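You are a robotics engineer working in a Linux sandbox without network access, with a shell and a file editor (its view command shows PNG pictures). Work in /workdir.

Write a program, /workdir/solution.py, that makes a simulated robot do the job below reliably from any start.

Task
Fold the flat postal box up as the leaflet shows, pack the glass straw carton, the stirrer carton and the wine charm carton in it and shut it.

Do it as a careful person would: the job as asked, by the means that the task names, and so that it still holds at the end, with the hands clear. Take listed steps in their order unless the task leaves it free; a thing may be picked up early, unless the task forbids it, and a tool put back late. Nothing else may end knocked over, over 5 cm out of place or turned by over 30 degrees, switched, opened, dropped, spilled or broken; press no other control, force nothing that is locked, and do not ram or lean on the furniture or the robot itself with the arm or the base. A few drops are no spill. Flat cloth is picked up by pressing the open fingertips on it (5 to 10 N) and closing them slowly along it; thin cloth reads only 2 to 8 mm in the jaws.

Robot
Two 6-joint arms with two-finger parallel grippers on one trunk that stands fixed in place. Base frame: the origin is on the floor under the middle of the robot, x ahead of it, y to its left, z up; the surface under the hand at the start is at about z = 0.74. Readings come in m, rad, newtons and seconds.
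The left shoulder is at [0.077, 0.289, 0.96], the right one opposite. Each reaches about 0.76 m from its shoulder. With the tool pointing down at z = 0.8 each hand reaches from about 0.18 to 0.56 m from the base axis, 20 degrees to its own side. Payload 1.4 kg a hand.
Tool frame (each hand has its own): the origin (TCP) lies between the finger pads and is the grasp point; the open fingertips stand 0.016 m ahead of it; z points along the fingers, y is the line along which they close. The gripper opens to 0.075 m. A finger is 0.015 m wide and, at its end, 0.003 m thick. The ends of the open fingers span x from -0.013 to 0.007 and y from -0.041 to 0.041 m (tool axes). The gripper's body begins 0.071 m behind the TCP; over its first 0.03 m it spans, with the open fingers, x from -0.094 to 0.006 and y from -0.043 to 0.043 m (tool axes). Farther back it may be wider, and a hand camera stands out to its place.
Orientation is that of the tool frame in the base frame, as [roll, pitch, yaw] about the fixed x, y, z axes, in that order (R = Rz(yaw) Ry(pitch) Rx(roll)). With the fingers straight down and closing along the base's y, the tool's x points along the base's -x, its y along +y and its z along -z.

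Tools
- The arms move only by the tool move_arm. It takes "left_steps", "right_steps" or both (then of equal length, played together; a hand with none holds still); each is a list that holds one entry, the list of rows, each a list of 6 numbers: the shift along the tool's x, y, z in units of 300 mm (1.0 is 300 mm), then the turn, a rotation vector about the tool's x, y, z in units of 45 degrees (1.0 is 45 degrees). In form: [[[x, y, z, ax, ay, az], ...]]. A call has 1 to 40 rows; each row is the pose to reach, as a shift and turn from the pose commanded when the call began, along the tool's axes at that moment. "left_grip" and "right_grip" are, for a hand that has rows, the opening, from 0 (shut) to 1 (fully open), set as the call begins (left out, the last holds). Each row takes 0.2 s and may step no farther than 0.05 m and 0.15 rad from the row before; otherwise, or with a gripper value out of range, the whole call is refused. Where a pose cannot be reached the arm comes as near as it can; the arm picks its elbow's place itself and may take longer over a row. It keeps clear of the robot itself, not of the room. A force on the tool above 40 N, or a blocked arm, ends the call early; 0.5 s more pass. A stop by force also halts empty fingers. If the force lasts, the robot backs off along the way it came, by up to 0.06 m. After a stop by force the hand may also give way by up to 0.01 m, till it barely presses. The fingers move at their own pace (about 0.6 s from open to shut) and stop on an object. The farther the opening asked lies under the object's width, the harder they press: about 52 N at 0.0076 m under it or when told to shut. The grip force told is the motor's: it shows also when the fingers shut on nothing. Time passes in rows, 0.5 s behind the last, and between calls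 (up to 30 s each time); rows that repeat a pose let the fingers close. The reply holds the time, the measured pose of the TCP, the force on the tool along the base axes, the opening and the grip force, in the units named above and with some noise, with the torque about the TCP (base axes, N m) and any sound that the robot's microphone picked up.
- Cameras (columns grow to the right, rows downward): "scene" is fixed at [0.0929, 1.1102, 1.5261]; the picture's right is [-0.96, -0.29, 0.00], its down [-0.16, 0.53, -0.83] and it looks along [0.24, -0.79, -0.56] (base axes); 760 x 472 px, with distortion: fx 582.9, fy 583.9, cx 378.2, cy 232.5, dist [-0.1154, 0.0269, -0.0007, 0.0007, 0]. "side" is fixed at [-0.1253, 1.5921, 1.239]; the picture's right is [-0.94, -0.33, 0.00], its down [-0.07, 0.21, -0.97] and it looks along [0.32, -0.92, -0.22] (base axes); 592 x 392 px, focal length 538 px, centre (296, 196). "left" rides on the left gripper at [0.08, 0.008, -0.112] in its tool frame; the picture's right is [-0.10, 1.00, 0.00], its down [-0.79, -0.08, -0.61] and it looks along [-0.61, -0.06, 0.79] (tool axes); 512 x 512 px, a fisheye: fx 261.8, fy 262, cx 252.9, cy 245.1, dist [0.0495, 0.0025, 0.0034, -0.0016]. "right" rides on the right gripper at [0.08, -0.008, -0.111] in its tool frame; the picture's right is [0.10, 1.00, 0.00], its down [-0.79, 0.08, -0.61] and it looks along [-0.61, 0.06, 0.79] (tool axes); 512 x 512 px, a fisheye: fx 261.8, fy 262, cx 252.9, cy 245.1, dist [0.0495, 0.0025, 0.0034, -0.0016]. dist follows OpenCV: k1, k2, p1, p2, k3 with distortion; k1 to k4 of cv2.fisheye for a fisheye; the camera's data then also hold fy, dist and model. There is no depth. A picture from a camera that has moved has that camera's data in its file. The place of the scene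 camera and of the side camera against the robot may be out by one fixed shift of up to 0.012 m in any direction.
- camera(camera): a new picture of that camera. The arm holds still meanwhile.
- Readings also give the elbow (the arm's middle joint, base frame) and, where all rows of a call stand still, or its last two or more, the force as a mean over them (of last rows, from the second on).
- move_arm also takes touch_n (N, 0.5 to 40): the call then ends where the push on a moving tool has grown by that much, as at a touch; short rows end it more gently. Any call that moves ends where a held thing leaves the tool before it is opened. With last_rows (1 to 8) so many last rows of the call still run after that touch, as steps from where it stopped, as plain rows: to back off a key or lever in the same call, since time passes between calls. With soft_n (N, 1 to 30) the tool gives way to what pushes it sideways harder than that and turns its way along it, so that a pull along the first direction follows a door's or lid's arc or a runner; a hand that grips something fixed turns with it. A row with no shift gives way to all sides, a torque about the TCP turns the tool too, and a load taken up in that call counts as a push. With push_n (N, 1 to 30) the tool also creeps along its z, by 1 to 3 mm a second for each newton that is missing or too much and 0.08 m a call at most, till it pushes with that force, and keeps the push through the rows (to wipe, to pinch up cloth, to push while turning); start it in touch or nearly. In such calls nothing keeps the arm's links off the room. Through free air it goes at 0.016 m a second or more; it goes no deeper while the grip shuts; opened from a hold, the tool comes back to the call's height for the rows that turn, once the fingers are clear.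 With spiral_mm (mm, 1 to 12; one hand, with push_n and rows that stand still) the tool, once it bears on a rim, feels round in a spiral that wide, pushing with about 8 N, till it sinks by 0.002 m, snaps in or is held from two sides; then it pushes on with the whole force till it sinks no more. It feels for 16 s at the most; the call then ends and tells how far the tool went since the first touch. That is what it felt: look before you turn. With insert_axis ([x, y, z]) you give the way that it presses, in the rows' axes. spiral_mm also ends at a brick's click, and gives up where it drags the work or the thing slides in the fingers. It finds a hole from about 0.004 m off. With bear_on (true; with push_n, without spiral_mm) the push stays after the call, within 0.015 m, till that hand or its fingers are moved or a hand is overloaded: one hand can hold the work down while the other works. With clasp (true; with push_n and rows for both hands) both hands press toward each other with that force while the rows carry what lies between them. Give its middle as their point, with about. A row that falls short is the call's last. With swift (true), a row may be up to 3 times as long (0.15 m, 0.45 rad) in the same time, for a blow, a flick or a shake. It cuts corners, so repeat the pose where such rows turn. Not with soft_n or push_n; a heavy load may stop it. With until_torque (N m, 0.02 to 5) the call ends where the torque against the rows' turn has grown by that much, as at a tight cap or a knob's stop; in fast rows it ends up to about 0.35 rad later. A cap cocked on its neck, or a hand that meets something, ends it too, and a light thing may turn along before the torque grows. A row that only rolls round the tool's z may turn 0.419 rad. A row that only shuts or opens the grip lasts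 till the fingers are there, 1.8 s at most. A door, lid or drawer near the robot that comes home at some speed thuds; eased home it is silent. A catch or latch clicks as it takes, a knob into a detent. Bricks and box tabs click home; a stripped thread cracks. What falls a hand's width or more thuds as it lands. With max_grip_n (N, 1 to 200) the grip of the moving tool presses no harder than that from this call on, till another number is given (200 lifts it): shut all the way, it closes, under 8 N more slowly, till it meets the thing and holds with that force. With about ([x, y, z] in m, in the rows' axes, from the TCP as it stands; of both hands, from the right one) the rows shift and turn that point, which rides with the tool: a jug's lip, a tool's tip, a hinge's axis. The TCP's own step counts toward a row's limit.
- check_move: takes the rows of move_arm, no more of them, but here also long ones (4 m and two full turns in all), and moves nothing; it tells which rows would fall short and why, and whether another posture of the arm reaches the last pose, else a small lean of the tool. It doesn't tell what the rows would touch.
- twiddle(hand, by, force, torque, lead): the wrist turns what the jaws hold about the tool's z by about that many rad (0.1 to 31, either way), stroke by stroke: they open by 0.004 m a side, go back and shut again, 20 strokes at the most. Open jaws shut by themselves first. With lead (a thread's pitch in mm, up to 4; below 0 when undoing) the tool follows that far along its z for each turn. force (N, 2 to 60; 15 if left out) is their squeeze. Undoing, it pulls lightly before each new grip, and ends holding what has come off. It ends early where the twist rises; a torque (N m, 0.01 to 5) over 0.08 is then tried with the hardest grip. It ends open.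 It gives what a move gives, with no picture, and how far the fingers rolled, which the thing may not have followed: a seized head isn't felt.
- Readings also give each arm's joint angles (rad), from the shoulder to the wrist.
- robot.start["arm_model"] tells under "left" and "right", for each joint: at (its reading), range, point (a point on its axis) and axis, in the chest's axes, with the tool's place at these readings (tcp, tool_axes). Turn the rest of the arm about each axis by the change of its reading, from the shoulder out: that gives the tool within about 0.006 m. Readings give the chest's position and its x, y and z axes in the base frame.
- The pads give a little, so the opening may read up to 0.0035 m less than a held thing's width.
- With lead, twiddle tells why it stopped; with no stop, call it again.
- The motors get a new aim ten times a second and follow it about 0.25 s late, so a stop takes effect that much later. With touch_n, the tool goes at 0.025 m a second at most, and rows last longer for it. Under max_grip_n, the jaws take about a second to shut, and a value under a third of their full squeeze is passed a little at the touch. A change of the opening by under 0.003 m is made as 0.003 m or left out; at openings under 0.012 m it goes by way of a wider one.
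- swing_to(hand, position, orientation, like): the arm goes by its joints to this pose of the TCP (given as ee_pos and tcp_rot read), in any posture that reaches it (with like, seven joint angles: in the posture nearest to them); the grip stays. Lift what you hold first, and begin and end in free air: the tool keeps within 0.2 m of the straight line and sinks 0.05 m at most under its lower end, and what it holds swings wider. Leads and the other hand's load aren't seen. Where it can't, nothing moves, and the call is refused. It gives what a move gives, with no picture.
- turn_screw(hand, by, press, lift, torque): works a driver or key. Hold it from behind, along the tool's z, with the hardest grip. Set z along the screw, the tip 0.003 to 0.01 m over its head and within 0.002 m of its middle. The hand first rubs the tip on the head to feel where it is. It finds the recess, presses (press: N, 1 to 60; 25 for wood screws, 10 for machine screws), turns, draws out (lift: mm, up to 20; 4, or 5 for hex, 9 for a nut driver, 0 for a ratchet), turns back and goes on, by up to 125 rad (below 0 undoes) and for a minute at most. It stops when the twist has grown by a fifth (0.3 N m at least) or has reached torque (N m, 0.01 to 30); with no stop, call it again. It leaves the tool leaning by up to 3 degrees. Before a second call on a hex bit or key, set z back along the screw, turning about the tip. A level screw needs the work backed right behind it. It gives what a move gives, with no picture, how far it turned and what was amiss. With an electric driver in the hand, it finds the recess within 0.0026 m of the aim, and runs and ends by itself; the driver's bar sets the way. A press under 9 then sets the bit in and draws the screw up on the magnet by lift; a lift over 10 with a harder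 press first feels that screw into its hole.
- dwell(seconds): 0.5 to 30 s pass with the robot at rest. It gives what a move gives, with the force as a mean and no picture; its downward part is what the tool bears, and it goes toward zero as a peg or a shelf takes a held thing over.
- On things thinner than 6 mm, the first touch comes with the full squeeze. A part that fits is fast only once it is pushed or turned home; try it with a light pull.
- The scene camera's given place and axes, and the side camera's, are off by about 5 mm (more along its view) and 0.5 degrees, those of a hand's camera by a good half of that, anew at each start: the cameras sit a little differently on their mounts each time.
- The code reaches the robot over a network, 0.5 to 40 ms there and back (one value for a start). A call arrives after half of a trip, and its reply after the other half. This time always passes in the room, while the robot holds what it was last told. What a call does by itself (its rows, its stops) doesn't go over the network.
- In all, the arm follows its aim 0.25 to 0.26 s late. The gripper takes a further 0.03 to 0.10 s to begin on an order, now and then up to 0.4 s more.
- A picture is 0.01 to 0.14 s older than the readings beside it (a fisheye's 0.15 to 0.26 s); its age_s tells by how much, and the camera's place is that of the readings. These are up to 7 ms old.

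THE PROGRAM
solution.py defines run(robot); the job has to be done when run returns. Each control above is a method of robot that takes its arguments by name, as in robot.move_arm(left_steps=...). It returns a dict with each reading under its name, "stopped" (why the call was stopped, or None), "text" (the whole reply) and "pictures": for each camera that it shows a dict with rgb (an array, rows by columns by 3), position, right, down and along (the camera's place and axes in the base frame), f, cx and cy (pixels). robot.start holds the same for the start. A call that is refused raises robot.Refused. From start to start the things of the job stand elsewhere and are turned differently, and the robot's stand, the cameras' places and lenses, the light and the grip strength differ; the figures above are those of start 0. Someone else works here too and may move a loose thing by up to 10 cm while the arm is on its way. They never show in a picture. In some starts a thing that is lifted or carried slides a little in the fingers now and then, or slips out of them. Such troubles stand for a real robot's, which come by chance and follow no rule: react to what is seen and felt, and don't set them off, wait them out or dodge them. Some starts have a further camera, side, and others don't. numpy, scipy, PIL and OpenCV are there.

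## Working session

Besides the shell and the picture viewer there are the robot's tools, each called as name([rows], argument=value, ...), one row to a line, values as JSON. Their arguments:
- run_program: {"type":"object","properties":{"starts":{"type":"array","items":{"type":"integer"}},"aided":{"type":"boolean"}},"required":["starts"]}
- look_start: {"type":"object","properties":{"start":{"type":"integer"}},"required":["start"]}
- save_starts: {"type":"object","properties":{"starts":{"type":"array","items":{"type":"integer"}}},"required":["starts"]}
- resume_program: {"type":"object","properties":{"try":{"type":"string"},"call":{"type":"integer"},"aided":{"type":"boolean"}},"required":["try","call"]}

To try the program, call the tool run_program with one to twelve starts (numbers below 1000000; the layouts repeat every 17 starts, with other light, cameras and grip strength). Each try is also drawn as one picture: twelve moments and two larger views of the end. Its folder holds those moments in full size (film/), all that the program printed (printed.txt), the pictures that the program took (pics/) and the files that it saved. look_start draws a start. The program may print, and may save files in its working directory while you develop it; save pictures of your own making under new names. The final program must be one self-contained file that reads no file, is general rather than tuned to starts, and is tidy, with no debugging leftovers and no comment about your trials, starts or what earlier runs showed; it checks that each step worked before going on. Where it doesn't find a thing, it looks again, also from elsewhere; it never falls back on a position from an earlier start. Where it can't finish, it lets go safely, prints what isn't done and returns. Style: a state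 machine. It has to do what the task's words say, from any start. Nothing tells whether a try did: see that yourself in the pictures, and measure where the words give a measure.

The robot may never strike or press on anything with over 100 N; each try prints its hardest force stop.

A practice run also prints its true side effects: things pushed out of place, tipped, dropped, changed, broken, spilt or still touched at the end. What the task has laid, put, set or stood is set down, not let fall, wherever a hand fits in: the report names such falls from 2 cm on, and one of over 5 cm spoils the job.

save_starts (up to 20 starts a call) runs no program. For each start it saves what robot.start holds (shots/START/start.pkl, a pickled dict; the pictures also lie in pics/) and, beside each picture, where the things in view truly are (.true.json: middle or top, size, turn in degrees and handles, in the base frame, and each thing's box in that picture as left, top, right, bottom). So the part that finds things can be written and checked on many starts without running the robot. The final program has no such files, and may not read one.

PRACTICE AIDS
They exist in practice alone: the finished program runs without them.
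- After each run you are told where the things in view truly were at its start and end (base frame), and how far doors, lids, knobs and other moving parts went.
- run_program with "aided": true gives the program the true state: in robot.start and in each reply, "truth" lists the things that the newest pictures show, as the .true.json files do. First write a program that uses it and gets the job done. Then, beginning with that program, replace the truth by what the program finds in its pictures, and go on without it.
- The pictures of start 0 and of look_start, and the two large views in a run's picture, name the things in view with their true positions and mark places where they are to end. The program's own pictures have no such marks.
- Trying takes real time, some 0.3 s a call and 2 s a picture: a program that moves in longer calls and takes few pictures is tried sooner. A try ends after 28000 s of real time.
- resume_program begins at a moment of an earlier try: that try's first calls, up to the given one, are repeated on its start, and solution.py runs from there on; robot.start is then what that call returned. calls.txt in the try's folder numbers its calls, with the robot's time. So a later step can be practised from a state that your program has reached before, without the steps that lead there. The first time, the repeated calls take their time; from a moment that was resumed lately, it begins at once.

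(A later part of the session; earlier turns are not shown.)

```bash
cd /workdir/src; cat g_steps.py
```

```text
# ======================================================================== the steps

# With the box at these places (x, y, heading), both arms reach its sides, its body, or its lid while that lies flat.
SIDES_HOME, BODY_HOME, LID_HOME = np.array([[0.41, 0.15, 30], [0.41, 0.17, 82], [0.52, 0.135, 160]])
RIM = 0.056
PAST_EARS = -0.008 * X      # cartons go down ahead of their slots, clear of the back ears


def _finger_skin():
    """Points on the shut fingers, from their tip."""
    points = []
    for z in np.r_[np.linspace(0.0145, -0.005, 20), np.linspace(-0.007, -0.055, 21)]:
        thickness = np.interp(-z, [-0.015, 0, 0.02, 0.04, 0.057], [0.003, 0.0048, 0.01, 0.017, 0.024])
        points += product((0.0065, np.interp(-z, [-0.015, 0.04], [-0.005, -0.05])), (thickness, -thickness), [z])
    return np.array(points) - TIP


FINGER_SKIN = _finger_skin()

# The middle of the free edge by which a panel is folded, its width, and how far aside a hand may take it.
FreeEdge = namedtuple('FreeEdge', 'spot width aside')
FREE_EDGES = {'side_l': FreeEdge((0, 0.1548), 0.0533, 0.05), 'side_r': FreeEdge((0, -0.1548), 0.0533, 0.05),
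              'wing_l': FreeEdge((0.218, 0.142), 0.045, 0.018), 'wing_r': FreeEdge((0.218, -0.142), 0.045, 0.018)}
WING_FOLDS = {'wing_l': (146, 154, 160), 'wing_r': (148, 158, 166)}


def home_for(name):
    return SIDES_HOME if name in SIDES else LID_HOME


def rest_after(fold):
    """The angle to which card springs back from a fold that was held for some seconds."""
    return 0.64 * max(fold - 11, 0)


def edge_height(name, angles):
    return apply(panel_pose(name, angles), [*FREE_EDGES[name].spot, 0])[2]


def lean(toward, tilt, roll):
    """Fingers down, then pointing by `tilt` toward an azimuth; `roll` turns the jaws."""
    return about(UP, toward) @ about(Y, -tilt) @ about(UP, roll) @ DOWN


def slope(tilt, side, roll):
    """Fingers down, then pointing by `side` to the left and by `tilt` toward the lid."""
    return about(Y, -tilt) @ about(X, side) @ about(UP, roll) @ DOWN


def lowest_corner(axes):
    """The x of the fingertip's corner that meets a level face first."""
    return 0.001 if abs(axes[2, 0]) < 0.05 else -0.005 if axes[2, 0] > 0 else 0.007


def lying(angles):
    return [name for name, matrix in zip(PANELS, panel_poses(angles)) if matrix[2, 2] > 0.99]


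def upright_stops(way, opening, height, angles):
    yield Stop('hover', way.shifted(UP * height), opening, angles)
    yield Stop('near', way.shifted(UP * height / 2), opening, angles)
    yield Stop('work', way, opening, angles)


# ---- a hand that holds the box down

def hold_stops(way, opening, later, angles):
    yield Stop('above', way.shifted(UP * 0.06), opening, angles)
    yield Stop('hold', way, opening, angles)
    yield Stop('alone', way.shifted(), opening, {**angles, **later})


def floor_holds(spots, force, later, angles):
    """Options to press the shut fingers on flat card, at spots that are given with their merit."""
    leans = [(0, 0, roll) for roll in range(0, 360, 60)] + list(product(range(0, 360, 45), (18, 35), range(0, 360, 90)))
    touch = lying(angles)
    return [Option(merit - tilt / 200, touch,
                   partial(hold_stops, Way([*spot, 0.001], lean(toward, tilt, roll), -UP * force), 0, later))
            for spot, merit in spots for toward, tilt, roll in leans]


def rim_holds(force, later, places=(-0.06, 0, 0.06), azimuths=(-90, -45, 0, 45, 90), tilts=(20, 35, 48)):
    """Options to press the shut fingers on the top of the front wall."""
    return [Option(-tilt / 200 - abs(y) * 3, FRONT_WALL + EARS[:2],
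                   partial(hold_stops, Way([-0.0732, y, RIM], lean(toward, tilt, roll), -UP * force), 0, later))
            for y, toward, tilt, roll in product(places, azimuths, tilts, range(0, 360, 45))]


# ---- raising a flat panel by its edge, between the open jaws of one hand

class JawLift(namedtuple('JawLift', 'name along flip side')):
    """One fingertip presses the blank inside of the crease; the other one grips the panel's edge and rises."""

    def way(self, inside, roll, opening, press=0, lift=0, pull=0):
        crease, outward, _, axis = hinge(self.name, {})
        crease = crease + axis * (([*FREE_EDGES[self.name].spot, 0] - crease) @ axis + self.along)
        across = outward * np.cos(np.radians(roll)) + UP * np.sin(np.radians(roll))
        up = cross(axis, across)
        fingers = about(across, self.side) @ -up
        axes = frame(fingers, cross(across * self.flip, fingers))
        at = np.array([lowest_corner(axes), -self.flip * opening / 2, TIP[2]])
        force = up * lift - UP * press - outward * pull
        return Way(crease - outward * inside + UP * CARD / 2, axes, force, at, cross(across * opening, up * lift))

    def rows(self, inside, rest):
        """The panel's angle, the hand's roll, the opening and the outer finger's lift, as the hand rolls."""
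        width, first = FREE_EDGES[self.name].width, np.radians(-2.4)
        height = width * np.sin(np.radians(rest) - first) - inside * np.sin(first)
        for roll in first + np.radians([0, 2, 4.5, 7, 10, 13.5, 17, 21]):
            slant = np.arcsin(min((height + inside * np.sin(roll)) / width, 0.94))
            angle = np.degrees(roll + slant)
            opening = width * np.cos(slant) + inside * np.cos(roll) + CARD / 2 * np.sin(slant)
            lift = 0.19 / width * min((angle - rest) / 13, 1) * np.cos(slant)
            yield angle, np.degrees(roll), opening, lift * (1 if rest < 2 else np.interp(slant, [0.1, 0.5], [0.7, 0]))

    def inside(self, opening, rest):
        return opening - FREE_EDGES[self.name].width * np.cos(np.radians(rest))

    def stops(self, angles):
        inside = self.inside(0.069, angles[self.name])
        yield Stop('hover', self.way(inside, -2.4, WIDE).shifted(UP * 0.06), WIDE, angles)
        yield Stop('work', self.way(inside, -2.4, WIDE, 24), WIDE, angles)
        yield Stop('work', self.way(inside, 20, 0.06, 24), 0.06, {**angles, self.name: 50})


def edge_lifting(name, angles):
    touch, aside = with_children(name) + lying(angles), FREE_EDGES[name].aside * 0.6
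    lifts = [JawLift(name, *rest) for rest in product((0, -aside, aside), (1, -1), (0, -12, 12, -25, 25))]
    options = [Option(-abs(lift.side) / 100 - abs(lift.along) * 6, touch, lift.stops, lift) for lift in lifts]
    return Step(Choices(options, angles, least_share=0.9), home=home_for(name))


# ---- pushing a panel round with the shut fingers

def against(name, angles, spot, axes, force):
    """The shut fingers touch the outer face of a panel, with their tip behind that spot of the blank."""
    matrix, number, skin = panel_pose(name, angles), NUMBER[name], FINGER_SKIN @ axes.T
    local = skin @ matrix[:3, :3] + [*spot, 0]
    over = ((local >= PANEL_LOW[number]) & (local <= PANEL_HIGH[number]))[:, :2].all(1)
    tip = apply(matrix, [*spot, -local[over, 2].max()])
    tip[2] = max(tip[2], -skin[:, 2].min())
    return Way(tip, axes, matrix[:3, 2] * force)


def behind(name, angles, spot, axes, force, depth=0.014):
    """The shut fingers touch a rising panel from outside, with their tip `depth` below that spot of its edge."""
    _, outward, normal, _ = hinge(name, angles)
    away, skin = hinge(name, {}).outward, FINGER_SKIN @ axes.T
    if outward @ away < 0:
        return against(name, angles, spot - away[:2] * depth, axes, force)
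    edge = apply(panel_pose(name, angles), [*spot, 0])
    height = max(edge[2] - depth, 0) - skin[:, 2].min()
    below = edge[2] - height - skin[:, 2]
    offsets = np.where(below >= 0, -below * (outward @ away) / max(outward[2], 0.05) - skin @ away, -1)
    contact = skin[offsets.argmax()]
    inward = 0 if name == 'lid' else np.interp(outward[2], [0.35, 0.8], [5, 0])
    return Way(edge + away * offsets.max() + UP * (height - edge[2]) + contact, axes,
               normal * force - outward * inward, TIP + contact @ axes)


def push_stops(name, spot, axes, stages, angles):
    """Get behind a panel's free edge and push it through the stages: (phase, angles, force)."""
    rest, away = sum(angles[key] for key in stages[0][1]), hinge(name, {}).outward
    first = behind(name, angles, spot, axes, 0)
    under = (apply(panel_pose(name, angles), [*spot, 0]) - apply(first.tool, TIP)) @ away
    back = away * (under + 0.014) if rest < 90 else -hinge(name, angles).normal * 0.015
    yield Stop('hover', first.shifted(back + UP * 0.05), 0, angles)
    yield Stop('near', first.shifted(back), 0, angles)
    yield Stop('work', first.pushing(first.force * 0.8), 0, angles)
    for phase, stage, force in stages:
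        more, state = sum(stage.values()) - rest, {**angles, **stage}
        if more > 5:
            yield Stop(phase, behind(name, state, spot, axes, force * min(more / 14, 1)), 0, state)


def pushing_leans(inward, gap):
    """Axes, with their merit, in which the fingertips get under an edge that stands `gap` above the table."""
    gap = np.clip(gap, 0.008, 0.016)
    for turn, tilt, roll in product((0, -30, 30, -60, 60), (8, 20, 32, 42), range(0, 360, 45)):
        axes = lean(azimuth(inward) + turn, tilt, roll)
        skin = FINGER_SKIN @ axes.T
        height, reach = skin[:, 2] - skin[:, 2].min(), skin @ inward
        bite = reach[height < gap - 0.005].max() - reach[(height > gap - 0.001) & (height < gap + 0.008)].max()
        if bite > 0.0005:
            yield axes, min(bite, 0.004) * 100 - abs(turn) / 250 - 0.4


def sweeping(name, angles):
    """Fold a side or a wing far over, so that it springs back to a right angle."""
    edge, (_, outward, _, axis) = FREE_EDGES[name], hinge(name, {})
    rising = (20, 30, 42, 55, 68, 82, 96, 110, 124, 136)
    if name in SIDES:
        stages = [('work', {name: angle}, 3.8) for angle in rising]
        stages += [('bear', {name: 143}, 11), ('bear', {name: 149}, 20)]
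        spots = [((x, outward[1] * y), 3 * y - 1.5 * abs(x))
                 for x in (-0.11, -0.05, 0, 0.05, 0.11) for y in (-0.04, -0.01, 0.02)]
    else:
        stages = [('work', {name: angle}, 4.5) for angle in rising + WING_FOLDS[name]]
        spots = [((0.218 + x, -outward[1] * y), -3 * y) for x in (-0.06, -0.03, 0, 0.03) for y in (0, 0.02, 0.045)]
    options = [Option(merit - 0.1 * abs(k), with_children(name) + ['lid'],
                      partial(push_stops, name, edge.spot + axis[:2] * edge.aside * k, axes, stages))
               for axes, merit in pushing_leans(-outward, edge_height(name, angles)) for k in (0, -1, 1)]
    holds = floor_holds(spots, 16, stages[-1][1], angles)
    return Step(Choices(options, angles), Choices(holds, angles), home_for(name))


# ---- rolling the front wall over the ears

# The front wall's angle as it rises, and by how much its top and the inner wall give meanwhile.
FRONT_RISE = [(12, 4, 3), (22, 8, 7), (32, 10, 9), (44, 10, 9), (56, 9, 8), (68, 8, 7), (80, 8, 7), (90, 12, 10)]
# The inner fingertip's place from the front crease, the tool's tilt, the opening, the angles of the
# wall's top and of the inner wall, and the push of the outer finger on the front wall.
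FRONT_ROLL = [(0.024, 0.091, 22, 0.066, 28, 12, 0), (0.036, 0.08, 22, 0.066, 47, 12, 0),
              (0.043, 0.068, 22, 0.066, 66, 12, 0), (0.046, 0.056, 22, 0.06, 80, 14, 0),
              (0.0455, 0.046, 17, 0.051, 86, 22, 3), (0.0435, 0.035, 11, 0.047, 88, 36, 7),
              (0.041, 0.023, 5, 0.043, 90, 46, 9), (0.0385, 0.012, 0, 0.04, 90, 52, 9)]


def roll_stops(y, side, roll, angles):
    def given(name, give):
        return max(angles[name] + give / 2, give)

    stages = [('work', {'front': front, 'top': given('top', top), 'inner': given('inner', inner)}, 3.2)
              for front, top, inner in FRONT_RISE]
    forward = Y * np.sign(slope(26, side, roll)[0, 1])
    for phase, way, _, state in push_stops('inner', np.array([-0.188, y]), slope(26, side, roll), stages, angles):
        opening = np.interp(sum(state[name] for name in FRONT_WALL), [41, 83], [0, 0.066])
        yield Stop(phase, Way(way.point, way.axes, way.force, way.at + forward * opening / 2), opening, state)
    for x, z, tilt, opening, top, inner, push in FRONT_ROLL:
        if top + inner < min(angles['top'] + angles['inner'] + 10, 130):
            continue
        axes, state = slope(tilt, side, roll), {**angles, 'front': 90, 'top': top, 'inner': inner}
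        force, torque = hinge('inner', state).normal * 6.5 + X * push, cross(-axes @ forward * opening, X * push)
        way = Way(PANELS['front'].crease + [x, y, z], axes, force, TIP + forward * opening / 2, torque)
        yield Stop('roll', way, opening, state)


def rolling(angles):
    """Push the front wall up with the shut fingers, then roll the inner wall over it between the opened jaws."""
    touch = FRONT_WALL + EARS[:2] + ('floor',)
    options = [Option(-abs(y) * 6 - abs(side) / 100, touch, partial(roll_stops, y, side, roll))
               for y, side, roll in product((0, -0.025, 0.025), (0, -15, 15, -30, 30), (90, -90))]
    spots = [((x, y), 0.1 - 3 * abs(y) - 3 * x) for x in (0.03, 0.055) for y in (-0.05, -0.025, 0, 0.025, 0.05)]
    holds = floor_holds(spots, 15, {'front': 90, 'top': 45, 'inner': 45}, angles)
    return Step(Choices(options, angles), Choices(holds, angles), BODY_HOME)


def clamping(angles):
    """Come down astride the front wall once it is rolled."""
    options = [Option(-abs(y) * 6 - abs(side) / 100, FRONT_WALL + EARS[:2] + ('floor',),
                      partial(upright_stops, Way([-0.073, y, 0.008], slope(0, side, roll)), 0.036, 0.085))
               for y, side, roll in product((0, -0.025, 0.025), (0, -15, 15, -30, 30), (90, -90))]
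    return Step(Choices(options, angles), home=BODY_HOME)


def seating(angles):
    """Press the top of the front wall, so that the inner wall's tabs go home in their slots."""
    presses = rim_holds(18, {}, (0, -0.03, 0.03), range(0, 360, 45), (4, 12, 22))
    return Step(Choices(presses, angles), home=BODY_HOME)


# ---- turning a panel that is held by its faces

def pinch(name, angles, spot, slant, flip):
    """The jaws hold a spot of a panel; the fingers point at its crease, turned by `slant` in its plane."""
    _, outward, normal, _ = hinge(name, angles)
    fingers = about(normal, slant) @ -outward
    point = apply(panel_pose(name, angles), [*spot, CARD / 2])
    return Way(point, frame(fingers, cross(normal * flip, fingers)), at=NOTHING)


def pinch_stops(first, turning, last, opening, angles):
    """Take a panel at `first`, turn it through the pairs (way, angles) and let it go at the pair `last`."""
    yield Stop('hover', first.withdrawn(0.045), opening, angles)
    yield Stop('near', first, opening, angles)
    for way, state in turning:
        yield Stop('work', way, CARD, state)
    yield Stop('ease', last[0], 0.024, last[1])
    yield Stop('leave', last[0].withdrawn(0.042), 0.024, last[1])


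def bend_stops(name, spot, slant, flip, lag, fold, rest, along, angles):
    """Bend a panel to the angle `fold` and let it go at `rest`; the jaws meet it turned ahead by `lag`."""
    def held(angle, force=NOTHING):
        state = {**angles, **along, name: angle}
        return pinch(name, state, spot, slant, flip).pushing(force), state

    start, opening = angles[name] + lag, 0.04 if name == 'flap' else 0.032
    first = Way(pinch(name, angles, spot, slant, flip).point, held(start)[0].axes, at=NOTHING)
    first = first.shifted(UP * max(0.002 - gripper_balls(first.tool, opening)[:, 2].min(), 0))
    turning = [held(angle, -UP * (0 if name == 'flap' else 2)) for angle in np.linspace(start, fold, 8)]
    return pinch_stops(first, turning, held(rest), opening, angles)


def ear_grip(name, reach, height, slant, flip):
    """The spot, slant and flip for a pinch that takes an ear from above."""
    along, across = hinge(name, {}).outward[0], hinge(PANELS[name].parent, {}).outward[1]
    return (along * (0.0732 + reach), across * (0.1015 + height)), along * across * (90 + slant), flip


def ear_bending(name, angles):
    """Take an ear from above and turn it about its upright crease, in two goes where the wrist cannot turn so far."""
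    side, options = PANELS[name].parent, []
    slants, folds = (0, -15, 15, -28, 28, -40, 40), (161, 115) if angles[name] < 40 else (161,)
    for reach, slant, flip, lag, fold in product((0.044, 0.05), slants, (1, -1), (0, 18), folds):
        grip = ear_grip(name, reach, 0.0475, slant, flip)
        fingers = apply(pinch(name, {side: 90, name: fold}, *grip).tool, FINGER_SKIN + TIP)
        if np.abs(fingers[fingers[:, 2] < RIM, 1]).max() < 0.0965:
            options.append(Option((fold - 161) / 80 - abs(slant) / 100 - (reach - 0.044) * 10 - lag / 100, (name, side),
                                  partial(bend_stops, name, *grip, lag, fold, rest_after(fold), {side: 90.5})))
    spots = [((x, y), -abs(x) - abs(y))
             for x in (-0.165, -0.105, -0.05, 0, 0.05, 0.105, 0.17) for y in (-0.065, 0, 0.065)
             if ('inner' if x < -0.08 else 'lid' if x > 0.08 else 'floor') in lying(angles)]
    holds = floor_holds(spots, 12, {name: 130}, angles)
    return Step(Choices(options, angles), Choices(holds, angles), BODY_HOME)


def tip_stops(ear, grip, tilt, angles):
    def held(floor, front, force):
        state = {**angles, 'floor': floor, 'front': front}
        return pinch(ear, state, *grip).pushing(-UP * force), state

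    turning = [held(angle, max(angle, angles['front']), min(angle / 4, 4)) for angle in np.linspace(0, tilt, 6)]
    return pinch_stops(turning[0][0], turning, held(0, rest_after(tilt), 0), 0.032, angles)


def front_tipping(angles):
    """Take the box by a front ear and tip it forward, so that the table bends the front wall up."""
    options = [Option((tilt - 38) / 20 - abs(slant) / 100, (ear, PANELS[ear].parent),
                      partial(tip_stops, ear, ear_grip(ear, 0.036, 0.041, slant, flip), tilt))
               for ear, slant, flip, tilt in product(EARS[:2], (0, -15, 15, -28, 28), (1, -1), (38, 32))]
    return Step(Choices(options, angles), home=BODY_HOME)


def flap_bending(angles):
    options = [Option(-abs(slant) / 200 - lag / 60 - abs(y) * 2, ['flap'],
                      partial(bend_stops, 'flap', (0.305, y), slant, flip, lag, 137, rest_after(137), {}))
               for y, slant, flip, lag in product((0, -0.045, 0.045), (0, -20, 20, -40, 40), (1, -1), (0, 15, 30))]
    return Step(Choices(options, angles), Choices(rim_holds(10, {}), angles), BODY_HOME)


def raise_stops(wing, flip, first_slant, last_slant, top, angles):
    across = hinge(wing, {}).outward[1]

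    def held(back, lid, slant, push):
        state = {**angles, 'back': back, 'lid': lid}
        _, outward, normal, _ = hinge('back', state)
        way = pinch(wing, state, (0.196, across * 0.128), across * slant, flip)
        return way if push is None else way.pushing(normal * push + outward * 1.5), state

    turning = [held(back=angles['back'] + (top - angles['back']) * share,
                    lid=max(angles['lid'] * (1 - share), min(50 * share, 7)),
                    slant=first_slant + (last_slant - first_slant) * share,
                    push=min(20 * share, 3)) for share in np.linspace(0, 1, 8)]
    last = held(top * 0.62, angles['lid'] * 0.62, (first_slant + last_slant) / 2, None)
    return pinch_stops(turning[0][0].shifted(), turning, last, 0.03, angles)


def back_raising(angles):
    """Take the lid loosely by a wing and stand the back wall up. This also straightens a lid that has been shut."""
    flat, later = angles['lid'] < 20, {'back': 86, 'lid': 7}
    slants = product((0, -25), (-10, -25, -40, -55)) if flat else product((-40, -55, -70), (-40, -55, -70))
    options = [Option((top - 86) / 30 - abs(first - last) / 100, WINGS,
                      partial(raise_stops, wing, flip, first, last, top))
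               for wing, flip, top, (first, last) in product(WINGS, (1, -1), (86, 76), slants)]
    spots = [((x, y), -3 * abs(y)) for x in (-0.03, 0) for y in (-0.05, 0, 0.05)]
    holds = floor_holds(spots, 12, later, angles) if flat else rim_holds(12, later)
    return Step(Choices(options, angles), Choices(holds, angles), BODY_HOME)


# ---- sliding the box, packing it and shutting it

def handle_grips(names, angles):
    """The choices for taking the box by one of these sides; one that is still low is bent up in the jaws."""
    options = []
    for name, k, slant, flip, lag in product(names, (0, -1, 1), (0, -22, 22, -40, 40), (1, -1), (0, 15, 25, 35, 45)):
        edge, (_, outward, _, axis), fold = FREE_EDGES[name], hinge(name, {}), angles[name] + lag
        spot = edge.spot + (axis * edge.aside * 0.7 * k - outward * (0.017 if angles[name] > 45 else 0.009))[:2]
        if lag == 0 or fold < 70:
            stops = partial(bend_stops, name, spot, slant, flip, lag, fold, max(rest_after(fold), angles[name]), {})
            options.append(Option(-abs(slant) / 100 - lag / 60 - abs(k) / 8, [name, 'floor'], stops, name))
    return Choices(options, angles)


def carton_grips(carton):
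    """Ways to hold a carton across its width, in its own frame, each with its merit."""
    leans = list(product((0, -12, 12, -24, 24, -34, 34), [0])) + list(product((0, -20, 20, -34, 34), (-11, 11)))
    for x, (tilt, side), roll in product(carton.size[0] * np.array([0, -0.2, 0.2]), leans, (0, 180)):
        axes = slope(tilt, side, roll)
        way = Way([x, 0, 0.003 + abs(side) / 2000], axes, at=np.array([lowest_corner(axes), 0, TIP[2]]))
        yield way, -abs(tilt) / 100 - abs(x) * 15 - abs(side) / 9


def picking(carton, scene):
    """The choices for taking a carton where it lies, with the jaws as wide as its neighbours allow."""
    options, others = [], scene.others(carton)
    for way, merit in carton_grips(carton):
        for opening in np.minimum(carton.size[1] + np.array([0.024, 0.014, 0.007]), WIDE):
            balls = gripper_balls(way.within(carton.pose).tool, opening)
            if all((other.gaps(balls) - GRIPPER[:, 3]).min() > 0.003 for other in others):
                stops = partial(upright_stops, way.within(inverse(scene.box) @ carton.pose), opening, 0.08)
                leeway = opening - carton.size[1]
                options.append(Option(merit + 20 * leeway, (THINGS, 'floor'), stops, (way, opening)))
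                break
    return Choices(options, scene.angles) if options else None


def lowering_stops(way, aside, opening, angles):
    """Come down beside a way, and go over to it just above the ground."""
    yield Stop('hover', way.shifted(aside + UP * 0.08), opening, angles)
    for height in (0.065, 0.04, 0.012):
        yield Stop('near', way.shifted(aside + UP * height), opening, angles)
    for height in (0.012, 0.008, 0.004, 0):
        yield Stop('work', way.shifted(UP * height), opening, angles)


def placing(hand, carton, grips, height, angles):
    berths, opening = [pose([*carton.slot, height], about(UP, turn)) for turn in (0, 180)], carton.size[1] + 0.004
    options = [Option(merit, ['floor'], partial(lowering_stops, grip[0].within(berth), PAST_EARS, opening), grip)
               for (grip, merit), berth in product(grips, berths)]
    return Step(Choices(options, angles), home=BODY_HOME, hands=[hand])


SHUTTING = ([('work', {'back': back, 'lid': lid}, 2)
             for back, lid in ((44, 5), (55, 7), (66, 9), (78, 11), (87, 15), (88, 26), (88, 36), (88, 44))]
            + [('tuck', {'back': 88, 'lid': 50 + 6 * k}, 2 + 0.8 * k) for k in range(6)]
            + [('alone', {'back': 89, 'lid': 85}, 6), ('alone', {'back': 90, 'lid': 89}, 6)])


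def shutting(angles):
    """One hand pushes the lid over; the fingers of the other stand on the front wall and lead the flap in."""
    options = [Option(merit - abs(y) * 2, ('lid', 'flap'),
                      partial(push_stops, 'lid', np.array([0.262, y]), axes, SHUTTING))
               for axes, merit in pushing_leans(-X, 0.016) for y in (0, -0.03, 0.03)]
    guides = []
    for y, side, roll in product((0, -0.03, 0.03), (0, -15, 15), (90, 270)):
        axes = slope(21, side, roll)
        corner = np.array([lowest_corner(axes), -np.sign(axes[0, 1]) * 0.0055, TIP[2]])
        way = Way([-0.0738, y, 0.0555], axes, -UP * 14, corner)
        guides.append(Option(-abs(side) / 100 - abs(y) * 2, FRONT_WALL + EARS[:2] + ('lid', 'flap'),
                             partial(hold_stops, way, 0.005, {'back': 88, 'lid': 65, 'flap': 105})))
    return Step(Choices(options, angles), Choices(guides, angles), BODY_HOME, in_line=12)
```

```bash
cd /workdir/src; cat c_box.py e_motion.py; cat odd.py lg.py tr.py
```

```text
# ======================================================================== the box
# The box's frame lies under the middle of its floor: x points to the lid, y to the left side, z up.
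# A panel is given as it lies in the flat blank; its angle counts from there, toward the inside.
# The floor's own angle tips the whole box over its front crease.

CARD = 0.003
Panel = namedtuple('Panel', 'parent crease axis outline')
Hinge = namedtuple('Hinge', 'point outward normal axis')


def _panels():
    def mirrored(points):
        return [(x, -y) for x, y in points][::-1]

    def whole(half):
        return half + mirrored(half)

    side = [(-0.0732, 0.1015), (0.0732, 0.1015), (0.0732, 0.1548), (-0.0732, 0.1548)]
    back_ear = [(0.0732, 0.1035), (0.132, 0.1035), (0.132, 0.1425), (0.112, 0.1535), (0.0732, 0.1535)]
    front_ear = [(-x, y) for x, y in back_ear][::-1]
    wing = [(0.134, 0.097), (0.266, 0.097), (0.249, 0.142), (0.187, 0.142), (0.171, 0.135), (0.156, 0.125),
            (0.143, 0.112)]
    inner = [(-0.1363, 0.0985), (-0.188, 0.0975), (-0.188, 0.074), (-0.191, 0.072), (-0.191, 0.042), (-0.188, 0.04)]
    table = {
        'floor': (None, (-0.0766, 0), -Y, whole([(0.0766, 0.1015), (-0.0766, 0.1015)])),
        'side_l': ('floor', (0, 0.1015), X, side),
        'side_r': ('floor', (0, -0.1015), -X, mirrored(side)),
        'ear_lf': ('side_l', (-0.0732, 0), Y, front_ear),
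        'ear_rf': ('side_r', (-0.0732, 0), Y, mirrored(front_ear)),
        'ear_lb': ('side_l', (0.0732, 0), -Y, back_ear),
        'ear_rb': ('side_r', (0.0732, 0), -Y, mirrored(back_ear)),
        'front': ('floor', (-0.0766, 0), Y, whole([(-0.0766, 0.1025), (-0.1296, 0.1025)])),
        'top': ('front', (-0.1296, 0), Y, whole([(-0.1296, 0.0985), (-0.1363, 0.0985)])),
        'inner': ('top', (-0.1363, 0), Y, whole(inner)),
        'back': ('floor', (0.0766, 0), -Y, whole([(0.1297, 0.1015), (0.0766, 0.1015)])),
        'lid': ('back', (0.1297, 0), -Y, whole([(0.273, 0.097), (0.1297, 0.097)])),
        'wing_l': ('lid', (0, 0.097), X, wing),
        'wing_r': ('lid', (0, -0.097), -X, mirrored(wing)),
        'flap': ('lid', (0.273, 0), -Y, whole([(0.318, 0.079), (0.273, 0.091)])),
    }
    return {name: Panel(parent, np.array([*crease, CARD / 2]), axis, np.array(outline))
            for name, (parent, crease, axis, outline) in table.items()}


PANELS = _panels()
NUMBER = {name: number for number, name in enumerate(PANELS)}
HINGES = list(PANELS)[1:]
SIDES, WINGS = ('side_l', 'side_r'), ('wing_l', 'wing_r')
EARS = ('ear_lf', 'ear_rf', 'ear_lb', 'ear_rb')
FRONT_WALL = ('front', 'top', 'inner')
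PANEL_LOW = np.array([[*panel.outline.min(0), 0] for panel in PANELS.values()])
PANEL_HIGH = np.array([[*panel.outline.max(0), CARD] for panel in PANELS.values()])


def panel_poses(angles):
    """For each panel, the pose that carries it from the flat blank to its place in the box's frame."""
    return _panel_poses(tuple(angles.get(name, 0) for name in PANELS))


@lru_cache(4000)
def _panel_poses(angles):
    poses = []
    for panel, angle in zip(PANELS.values(), angles):
        turn, parent = about(panel.axis, angle), poses[NUMBER[panel.parent]] if panel.parent else np.eye(4)
        poses.append(parent @ pose(panel.crease - turn @ panel.crease, turn))
    return np.array(poses)


def panel_pose(name, angles):
    return panel_poses(angles)[NUMBER[name]]


def hinge(name, angles):
    """A point of a panel's crease, the way from there to its free edge, its inner normal and its axis."""
    matrix, panel = panel_pose(name, angles), PANELS[name]
    axis, normal = matrix[:3, :3] @ panel.axis, matrix[:3, 2]
    return Hinge(apply(matrix, panel.crease), cross(normal, axis), normal, axis)


def with_children(name):
    return [name] + [member for child in HINGES if PANELS[child].parent == name for member in with_children(child)]


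def panel_gaps(points, poses):
    """How far points (..., n, 3) are from each of the panels at poses (..., panels, 4, 4): (..., panels, n)."""
    local = (points[..., None, :, :] - poses[..., None, :3, 3]) @ poses[..., :3, :3]
    beyond = np.maximum(PANEL_LOW[:, None] - local, local - PANEL_HIGH[:, None])
    return norm(np.maximum(beyond, 0)) + np.minimum(beyond.max(-1), 0)


def outline_points(angles):
    """Points round all the panels, in the box's frame."""
    points = []
    for panel, matrix in zip(PANELS.values(), panel_poses(angles)):
        for a, b in zip(panel.outline, np.roll(panel.outline, -1, 0)):
            line = np.linspace(a, b, int(norm(b - a) / 0.04) + 1, endpoint=False)
            points.append(apply(matrix, np.c_[line, np.zeros(len(line))]))
    points = np.vstack(points)
    return points[np.unique(np.round(points / 0.012), axis=0, return_index=True)[1]]


# ======================================================================== motion

PARK = {hand: Way([0.37, 0.08 + 0.31 * side, 1.03], about(Y, -20) @ DOWN) for hand, side in SIDE.items()}
EASY_JOINTS = LIMITS[0] + [0.12, 0.12, 0.8, 0.12, 0.12, 0.12], LIMITS[1] - 0.12


def rows_between(start, end):
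    """Commanded poses from start to end, each within what one row may do."""
    change = change_to(start, end)
    count = int(max(norm(change[:3]) / 0.048, norm(change[3:]) / 0.145)) + 1
    return [start @ nudge(change * (k + 1) / count) for k in range(count)]


def steps_of(start, poses):
    return [[(change_to(start, end) / np.repeat([0.3, np.pi / 4], 3)).tolist() for end in poses]]


class Hands:
    """Moves the two arms: round what stands on the table, and against the card with a given force."""

    def __init__(self, robot, scene):
        self.robot, self.scene, self.arms = robot, scene, scene.arms
        self.time, self.heard = robot.start['time'], ''
        self.random = np.random.default_rng(0)

    def __getitem__(self, hand):
        return self.arms[hand]

    def call(self, control, **arguments):
        try:
            reply = getattr(self.robot, control)(**arguments)
        except self.robot.Refused as refusal:
            raise Trouble(f'{control} was refused: {refusal}') from refusal
        self.time = reply['time']
        self.heard += str(reply.get('heard', ''))
        for arm in self.arms.values():
            arm.read(reply)
        return reply

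    def wait(self, seconds):
        self.call('dwell', seconds=seconds)

    def picture(self, camera):
        return self.robot.camera(camera=camera)['pictures'][camera]

    def move(self, paths, grips=None, step=0.025, turn=0.1, sense=None, **options):
        """Take each hand through its list of ways; `grips` are openings that are set as the move begins."""
        commands = {}
        for hand, ways in paths.items():
            arm, poses = self[hand], [self[hand].command]
            for goal in ways:
                for way in arm.way.steps_to(goal, step, turn):
                    poses += rows_between(poses[-1], arm.aim(way, sense))
            commands[hand] = poses[1:]
        self.play(commands, grips or {}, options)

    def play(self, commands, grips, options):
        """Send commanded poses to the robot, and go on with them where a call ends early for no grave reason."""
        while commands:
            count = max(map(len, commands.values()))
            commands = {hand: poses + poses[-1:] * (count - len(poses)) for hand, poses in commands.items()}
            arguments, done = dict(options), min(count, 40)
            for hand, poses in commands.items():
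                arguments[hand + '_steps'] = steps_of(self[hand].command, poses[:done])
                if hand in grips:
                    self[hand].grip = grips[hand]
                    arguments[hand + '_grip'] = grips[hand] / WIDE
            reply, grips = self.call('move_arm', **arguments), {}
            slip = re.search(r'row (\d+).*left the tool', reply['stopped'] or '')
            if slip and not self.scene.carried:
                done = min(int(slip[1]), done) - 1
                commands = {hand: commands.get(hand, [arm.command] * count) for hand, arm in self.arms.items()}
                for arm in self.arms.values():
                    arm.command, arm.adrift = arm.reading, True
            else:
                done, lack = self.rows_played(reply, done)
                for hand, poses in commands.items():
                    before, last = ([self[hand].command] + poses)[done - 1:done + 1]
                    back = change_to(last, before)
                    self[hand].command = last @ nudge(back * min(lack / (norm(back[:3]) + 1e-6), 1))
                    commands[hand] = list(self[hand].command @ inverse(last) @ poses)
            commands = {hand: rows_between(self[hand].command, poses[done]) + poses[done + 1:]
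                        for hand, poses in commands.items() if done < count}

    def rows_played(self, reply, sent):
        """With which row a call ended, and how far short of it; raises Trouble if that is far or if it was stopped."""
        shorts = np.array(re.findall(r'row (\d+):[^;]*; short by ([\d.]+) m and ([\d.]+) rad', reply['text']), float)
        if reply['stopped'] or (shorts.reshape(-1, 3)[:, 1:] > [0.02, 0.12]).any():
            for arm in self.arms.values():
                arm.forget_aim()
            raise Trouble(reply['stopped'] or 'an arm fell short of its way')
        for arm in self.arms.values():
            arm.adrift |= len(shorts) > 0
        return (int(shorts[0, 0]), shorts[0, 1]) if len(shorts) else (sent, 0)

    def grip(self, hand, opening, force=200):
        self.play({hand: [self[hand].command] * 3}, {hand: opening}, {'max_grip_n': force})

    def settle(self, hand):
        """Give the arm its aim outright, since shifts from an unknown command would keep its error."""
        arm = self[hand]
        command = arm.aim(arm.way)
        like = np.insert(arm.joints, 2, 0).tolist()
        orientation = Rotation.from_matrix(command[:3, :3]).as_euler('xyz').tolist()
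        reply = self.call('swing_to', hand=hand, position=command[:3, 3].tolist(), orientation=orientation, like=like)
        arm.command, arm.adrift = command, False
        self.rows_played(reply, 0)

    def route(self, hand, goal, opening):
        """Ways to the goal that keep clear of the box, the other arm and everything else."""
        scene, start = self.scene, self[hand].way
        other, panels = self[OTHER[hand]].balls, scene.box @ panel_poses(scene.angles)

        def clearance(joints):
            balls, radii = arm_balls(hand, joints, opening), RADII
            between_arms = apart(balls, other) - 0.015
            if scene.carried:
                load = apply(links_at(hand, joints).tool, scene.carried.balls)
                balls, radii = np.hstack([balls, load]), np.r_[RADII, [0.015] * load.shape[1]]
            gaps = np.min([panel_gaps(balls, panels).min(1), scene.room.gaps(balls), balls[..., 2] - TABLE], 0)
            return np.minimum((gaps - radii).min(1), between_arms), balls[:, 0]

        def raised(way, shift):
            return np.clip(solve_arm(hand, way.shifted(shift).tool)[0], *EASY_JOINTS)

        def detours():
            yield []
            park = raised(PARK[hand], NOTHING)
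            for height in (0.05, 0.11, 0.18):
                first, last = raised(start, UP * height), raised(goal, UP * height)
                yield from ([first], [last], [first, last], [first, park, last])
            for k in range(150):
                shifts = self.random.normal([0, 0.04 * SIDE[hand], 0.1], 0.06, (2, 3))
                yield [raised(start, shifts[0])] + [park] * (k % 2) + [raised(goal, shifts[1])]

        ends = solve_arm(hand, np.array([start.tool, goal.tool]))[0]
        (end_gaps, end_tips), best, least_lack = clearance(ends), None, 0.012
        for detour in detours():
            corners, path = [ends[0], *detour, ends[1]], []
            for a, b in zip(corners, corners[1:]):
                count = int(np.abs((b - a) * [1.5, 1.5, 1.3, 1, 1, 0.6]).max() / 0.07) + 1
                path += list(np.linspace(a, b, count + 1)[1:])
            gaps, tips = clearance(np.array(path))
            lack = (np.minimum(0.022, (end_gaps + 0.2 * cdist(tips, end_tips)).min(1)) - 0.003 - gaps).max()
            if lack < least_lack:
                best, least_lack = np.array(path), lack
            if lack <= 0:
                break
        if best is None:
            raise Trouble(f'there is no free way for the {hand} arm')
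        return [Way(apply(tool, goal.at), tool[:3, :3], at=goal.at) for tool in links_at(hand, best).tool]

    def travel(self, hand, goal, opening=None):
        arm = self[hand]
        if opening is not None and opening < arm.grip:
            self.grip(hand, opening)
        grips = {} if opening in (None, arm.grip) else {hand: opening}
        ways = self.route(hand, goal, max(arm.opening, opening or 0))
        self.move({hand: ways}, grips, step=0.04, turn=0.14)
        if arm.adrift:
            self.settle(hand)

    def park(self, hand):
        if norm(self[hand].way.tool - PARK[hand].tool).max() > 0.002:
            self.travel(hand, PARK[hand])

    def press(self, hand, way):
        """Come down on a way from above, gently, and then push with its force."""
        above = [way.shifted(UP * height) for height in (0.012, 0.005, 0.001)]
        self.move({hand: above + [way.pushing(-UP * 3), way]})

    def lift(self, hand, height=0.06):
        way = self[hand].way.shifted()
        self.move({hand: [way, way, way.shifted(UP * height)]})

    def follow(self, hand, stops, leeway, step=0.008):
        """Go through the stops, and make up for the arm's give by up to `leeway` along each of the box's axes."""
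        arm, axes, ahead = self[hand], self.scene.box[:3, :3], np.zeros(3)
        for stop in stops:
            most = np.array(leeway(stop))
            for attempt in range(5):
                ahead = np.clip(ahead, -most, most)
                grips = {} if stop.opening == arm.grip else {hand: stop.opening}
                self.move({hand: [stop.way.adjusted(axes @ ahead)]}, grips, step=step)
                error = (arm.point - stop.way.point) @ axes
                ahead -= 0.7 * error
                if norm(error[most > 0.01]) < 0.004 + 0.001 * attempt:
                    break

    def push_round(self, hand, stops, name, step=0.006, keep=0.6, most=8):
        """Turn a panel through the stops, in steps from where the hand has got to, with the force that it takes.

        Returns whether the hand came to the end without slipping off.
        """
        arm, ways = self[hand], [stop.way for stop in stops]
        normals = [self.scene.box[:3, :3] @ hinge(name, stop.angles).normal for stop in stops]
        marks = np.cumsum([0] + [norm(b.point - apply(a.tool, b.at)) for a, b in zip(ways, ways[1:])])
        end = marks[-1]

        def place(distance):
            position = np.interp(distance, marks, np.arange(len(ways)))
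            i = min(int(position), len(ways) - 2)
            share = position - i
            return ways[i].toward(ways[i + 1], share), unit(normals[i] * (1 - share) + normals[i + 1] * share)

        aim, extra, offset = 0, 0, NOTHING
        for count in range(int(end / step * 1.6) + 12):
            way, normal = place(aim)
            before, after = place(min(aim, end - 0.002) - 0.004)[0], place(aim + 0.002)[0]
            tangent = unit(after.point - apply(before.tool, after.at))
            sense = (solve_arm(hand, after.tool)[0] - solve_arm(hand, before.tool)[0]) / 0.002 if count else None
            self.move({hand: [way.adjusted(offset, normal * extra)]}, step=step * 1.5, sense=sense)
            lag = (way.point - arm.point) @ tangent
            aside = arm.point - way.point + lag * tangent
            if norm(aside) > 0.016 or lag < -0.025:
                return False
            if aim == end and lag < 0.003:
                return True
            if count:
                stiffness = 1 / ((jacobian(hand, arm.joints)[:, :3] @ normal) ** 2 / STIFFNESS).sum()
                extra = np.clip(extra + 0.6 * max(200, stiffness) * lag, -3, most)
            offset, aim = aside * keep, min(max(aim - lag, 0) + step, end)
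        return False


# odd.py run.. : only the unusual lines of the logs, and counts
import sys,re,glob,subprocess
for run in sys.argv[1:]:
  for d in sorted(glob.glob(f'/workdir/runs/{run}*')):
    name=d.split('/')[-1]
    L=subprocess.run(['python3','/workdir/src/lg.py',name],capture_output=True,text=True).stdout.splitlines()
    cnt=lambda s:sum(s in l for l in L)
    print('##',name,'lifts',*[cnt('lifting '+n) for n in('side_l','side_r','wing_l','wing_r')],'folds',cnt('] folding'),'ears',cnt('bending ear'),'slides',cnt('sliding'),'roll',cnt('rolling'),cnt('clamping'),cnt('seating the'),'back',cnt('raising'),'flap',cnt('bending flap'),'shut',cnt('] shutting'),'|',L[-1][:24],re.findall(r'(?:back|lid|flap|wing_.)=\d+',L[-1]))
    for l in L[1:]:
        if re.search(r"!!|slipped|[a-z] False|does not show|reach|leant|Trace|Error",l.replace("box False","")): print('  ',l[:230])
# compact log view: lg.py run [from-call] ; one line per step
import sys,re
run=sys.argv[1]; first=int(sys.argv[2]) if len(sys.argv)>2 else 0; last=int(sys.argv[3]) if len(sys.argv)>3 else 1e9
out=[];call=0
for l in open(f'/workdir/runs/{run}/log.txt'):
    l=l.rstrip(); m=re.search(r'^\s*(?:!! )?\[(\d+)\]',l)
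    if m: call=int(m[1])
    if not first<=call<=last or 'held thing left' in l and 'row' in l and call<0: continue
    l=re.sub(r' t=\d+ cpu=\d+','',l) if not l.startswith('end') else l
    l=re.sub(r'z\[.*?\] ','',l); l=re.sub(r'\s+',' ',l).replace('stopped: stopped in ','').replace('; the commanded pose is now the measured one','')
    l=re.sub(r'\| ([lrs]\d\.\d ?)+',lambda m:'q'+min(re.findall(r'\d\.\d',m[0]))+' ',l)
    if l.startswith(' ') and out and '!!' not in l: out[-1]+=l
    else: out.append(l.strip())
print('\n'.join(o[:330] for o in out))
# tr.py run from to [angles,..] : per-call trace in the true box frame
import sys,pickle,numpy as np
exec(open('/workdir/src/a_geometry.py').read()); exec(open('/workdir/src/b_arm.py').read())
np.set_printoptions(precision=1,suppress=True,linewidth=200)
R=pickle.load(open(f'/workdir/runs/{sys.argv[1]}/rec.pkl','rb')); a,b=int(sys.argv[2]),int(sys.argv[3])
names=(sys.argv[4] if len(sys.argv)>4 else 'front,top,inner').split(','); hands=sys.argv[5:] or ['left','right']
place=None; last={}
for k,n in zip(R,R[1:]):
    if k['place'] is not None: place=k['place']
    if not a<=k['call']<=b: continue
    B=inverse(k['box']); s=f"{k['call']} {k['name'][:2]} "+' '.join(f"{k['angles'].get(x,np.nan):.0f}" for x in names)
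    d=apply(B,on_table(place)[:3,3])*1e3; s+=f" box({d[0]:.1f},{d[1]:.1f},{wrap(place[2]-place_of(k['box'])[2]):.1f})"
    for h in hands:
        w=k['ways'][h]; p=apply(B,w['point'])*1e3
        if h in last and np.allclose(last[h],np.r_[w['point'],w['force'],k['r'][h+'_opening']],atol=2e-4): continue
        last[h]=np.r_[w['point'],w['force'],k['r'][h+'_opening']]
        rd=pose(k['r'][h+'_ee_pos'],Rotation.from_euler('xyz',k['r'][h+'_tcp_rot']).as_matrix())
        e=B[:3,:3]@(n['points'][h]-w['point'])*1e3 if np.allclose(n['ways'][h]['at'],w['at']) else np.full(3,np.nan)
        s+=f" | {h[0]} {p} e{e} F{B[:3,:3]@w['force']} o{k['r'][h+'_opening']*1e3:.1f}"
    print(s.replace('  ',' ').replace('  ',' '),k['r'].get('heard',''))
```

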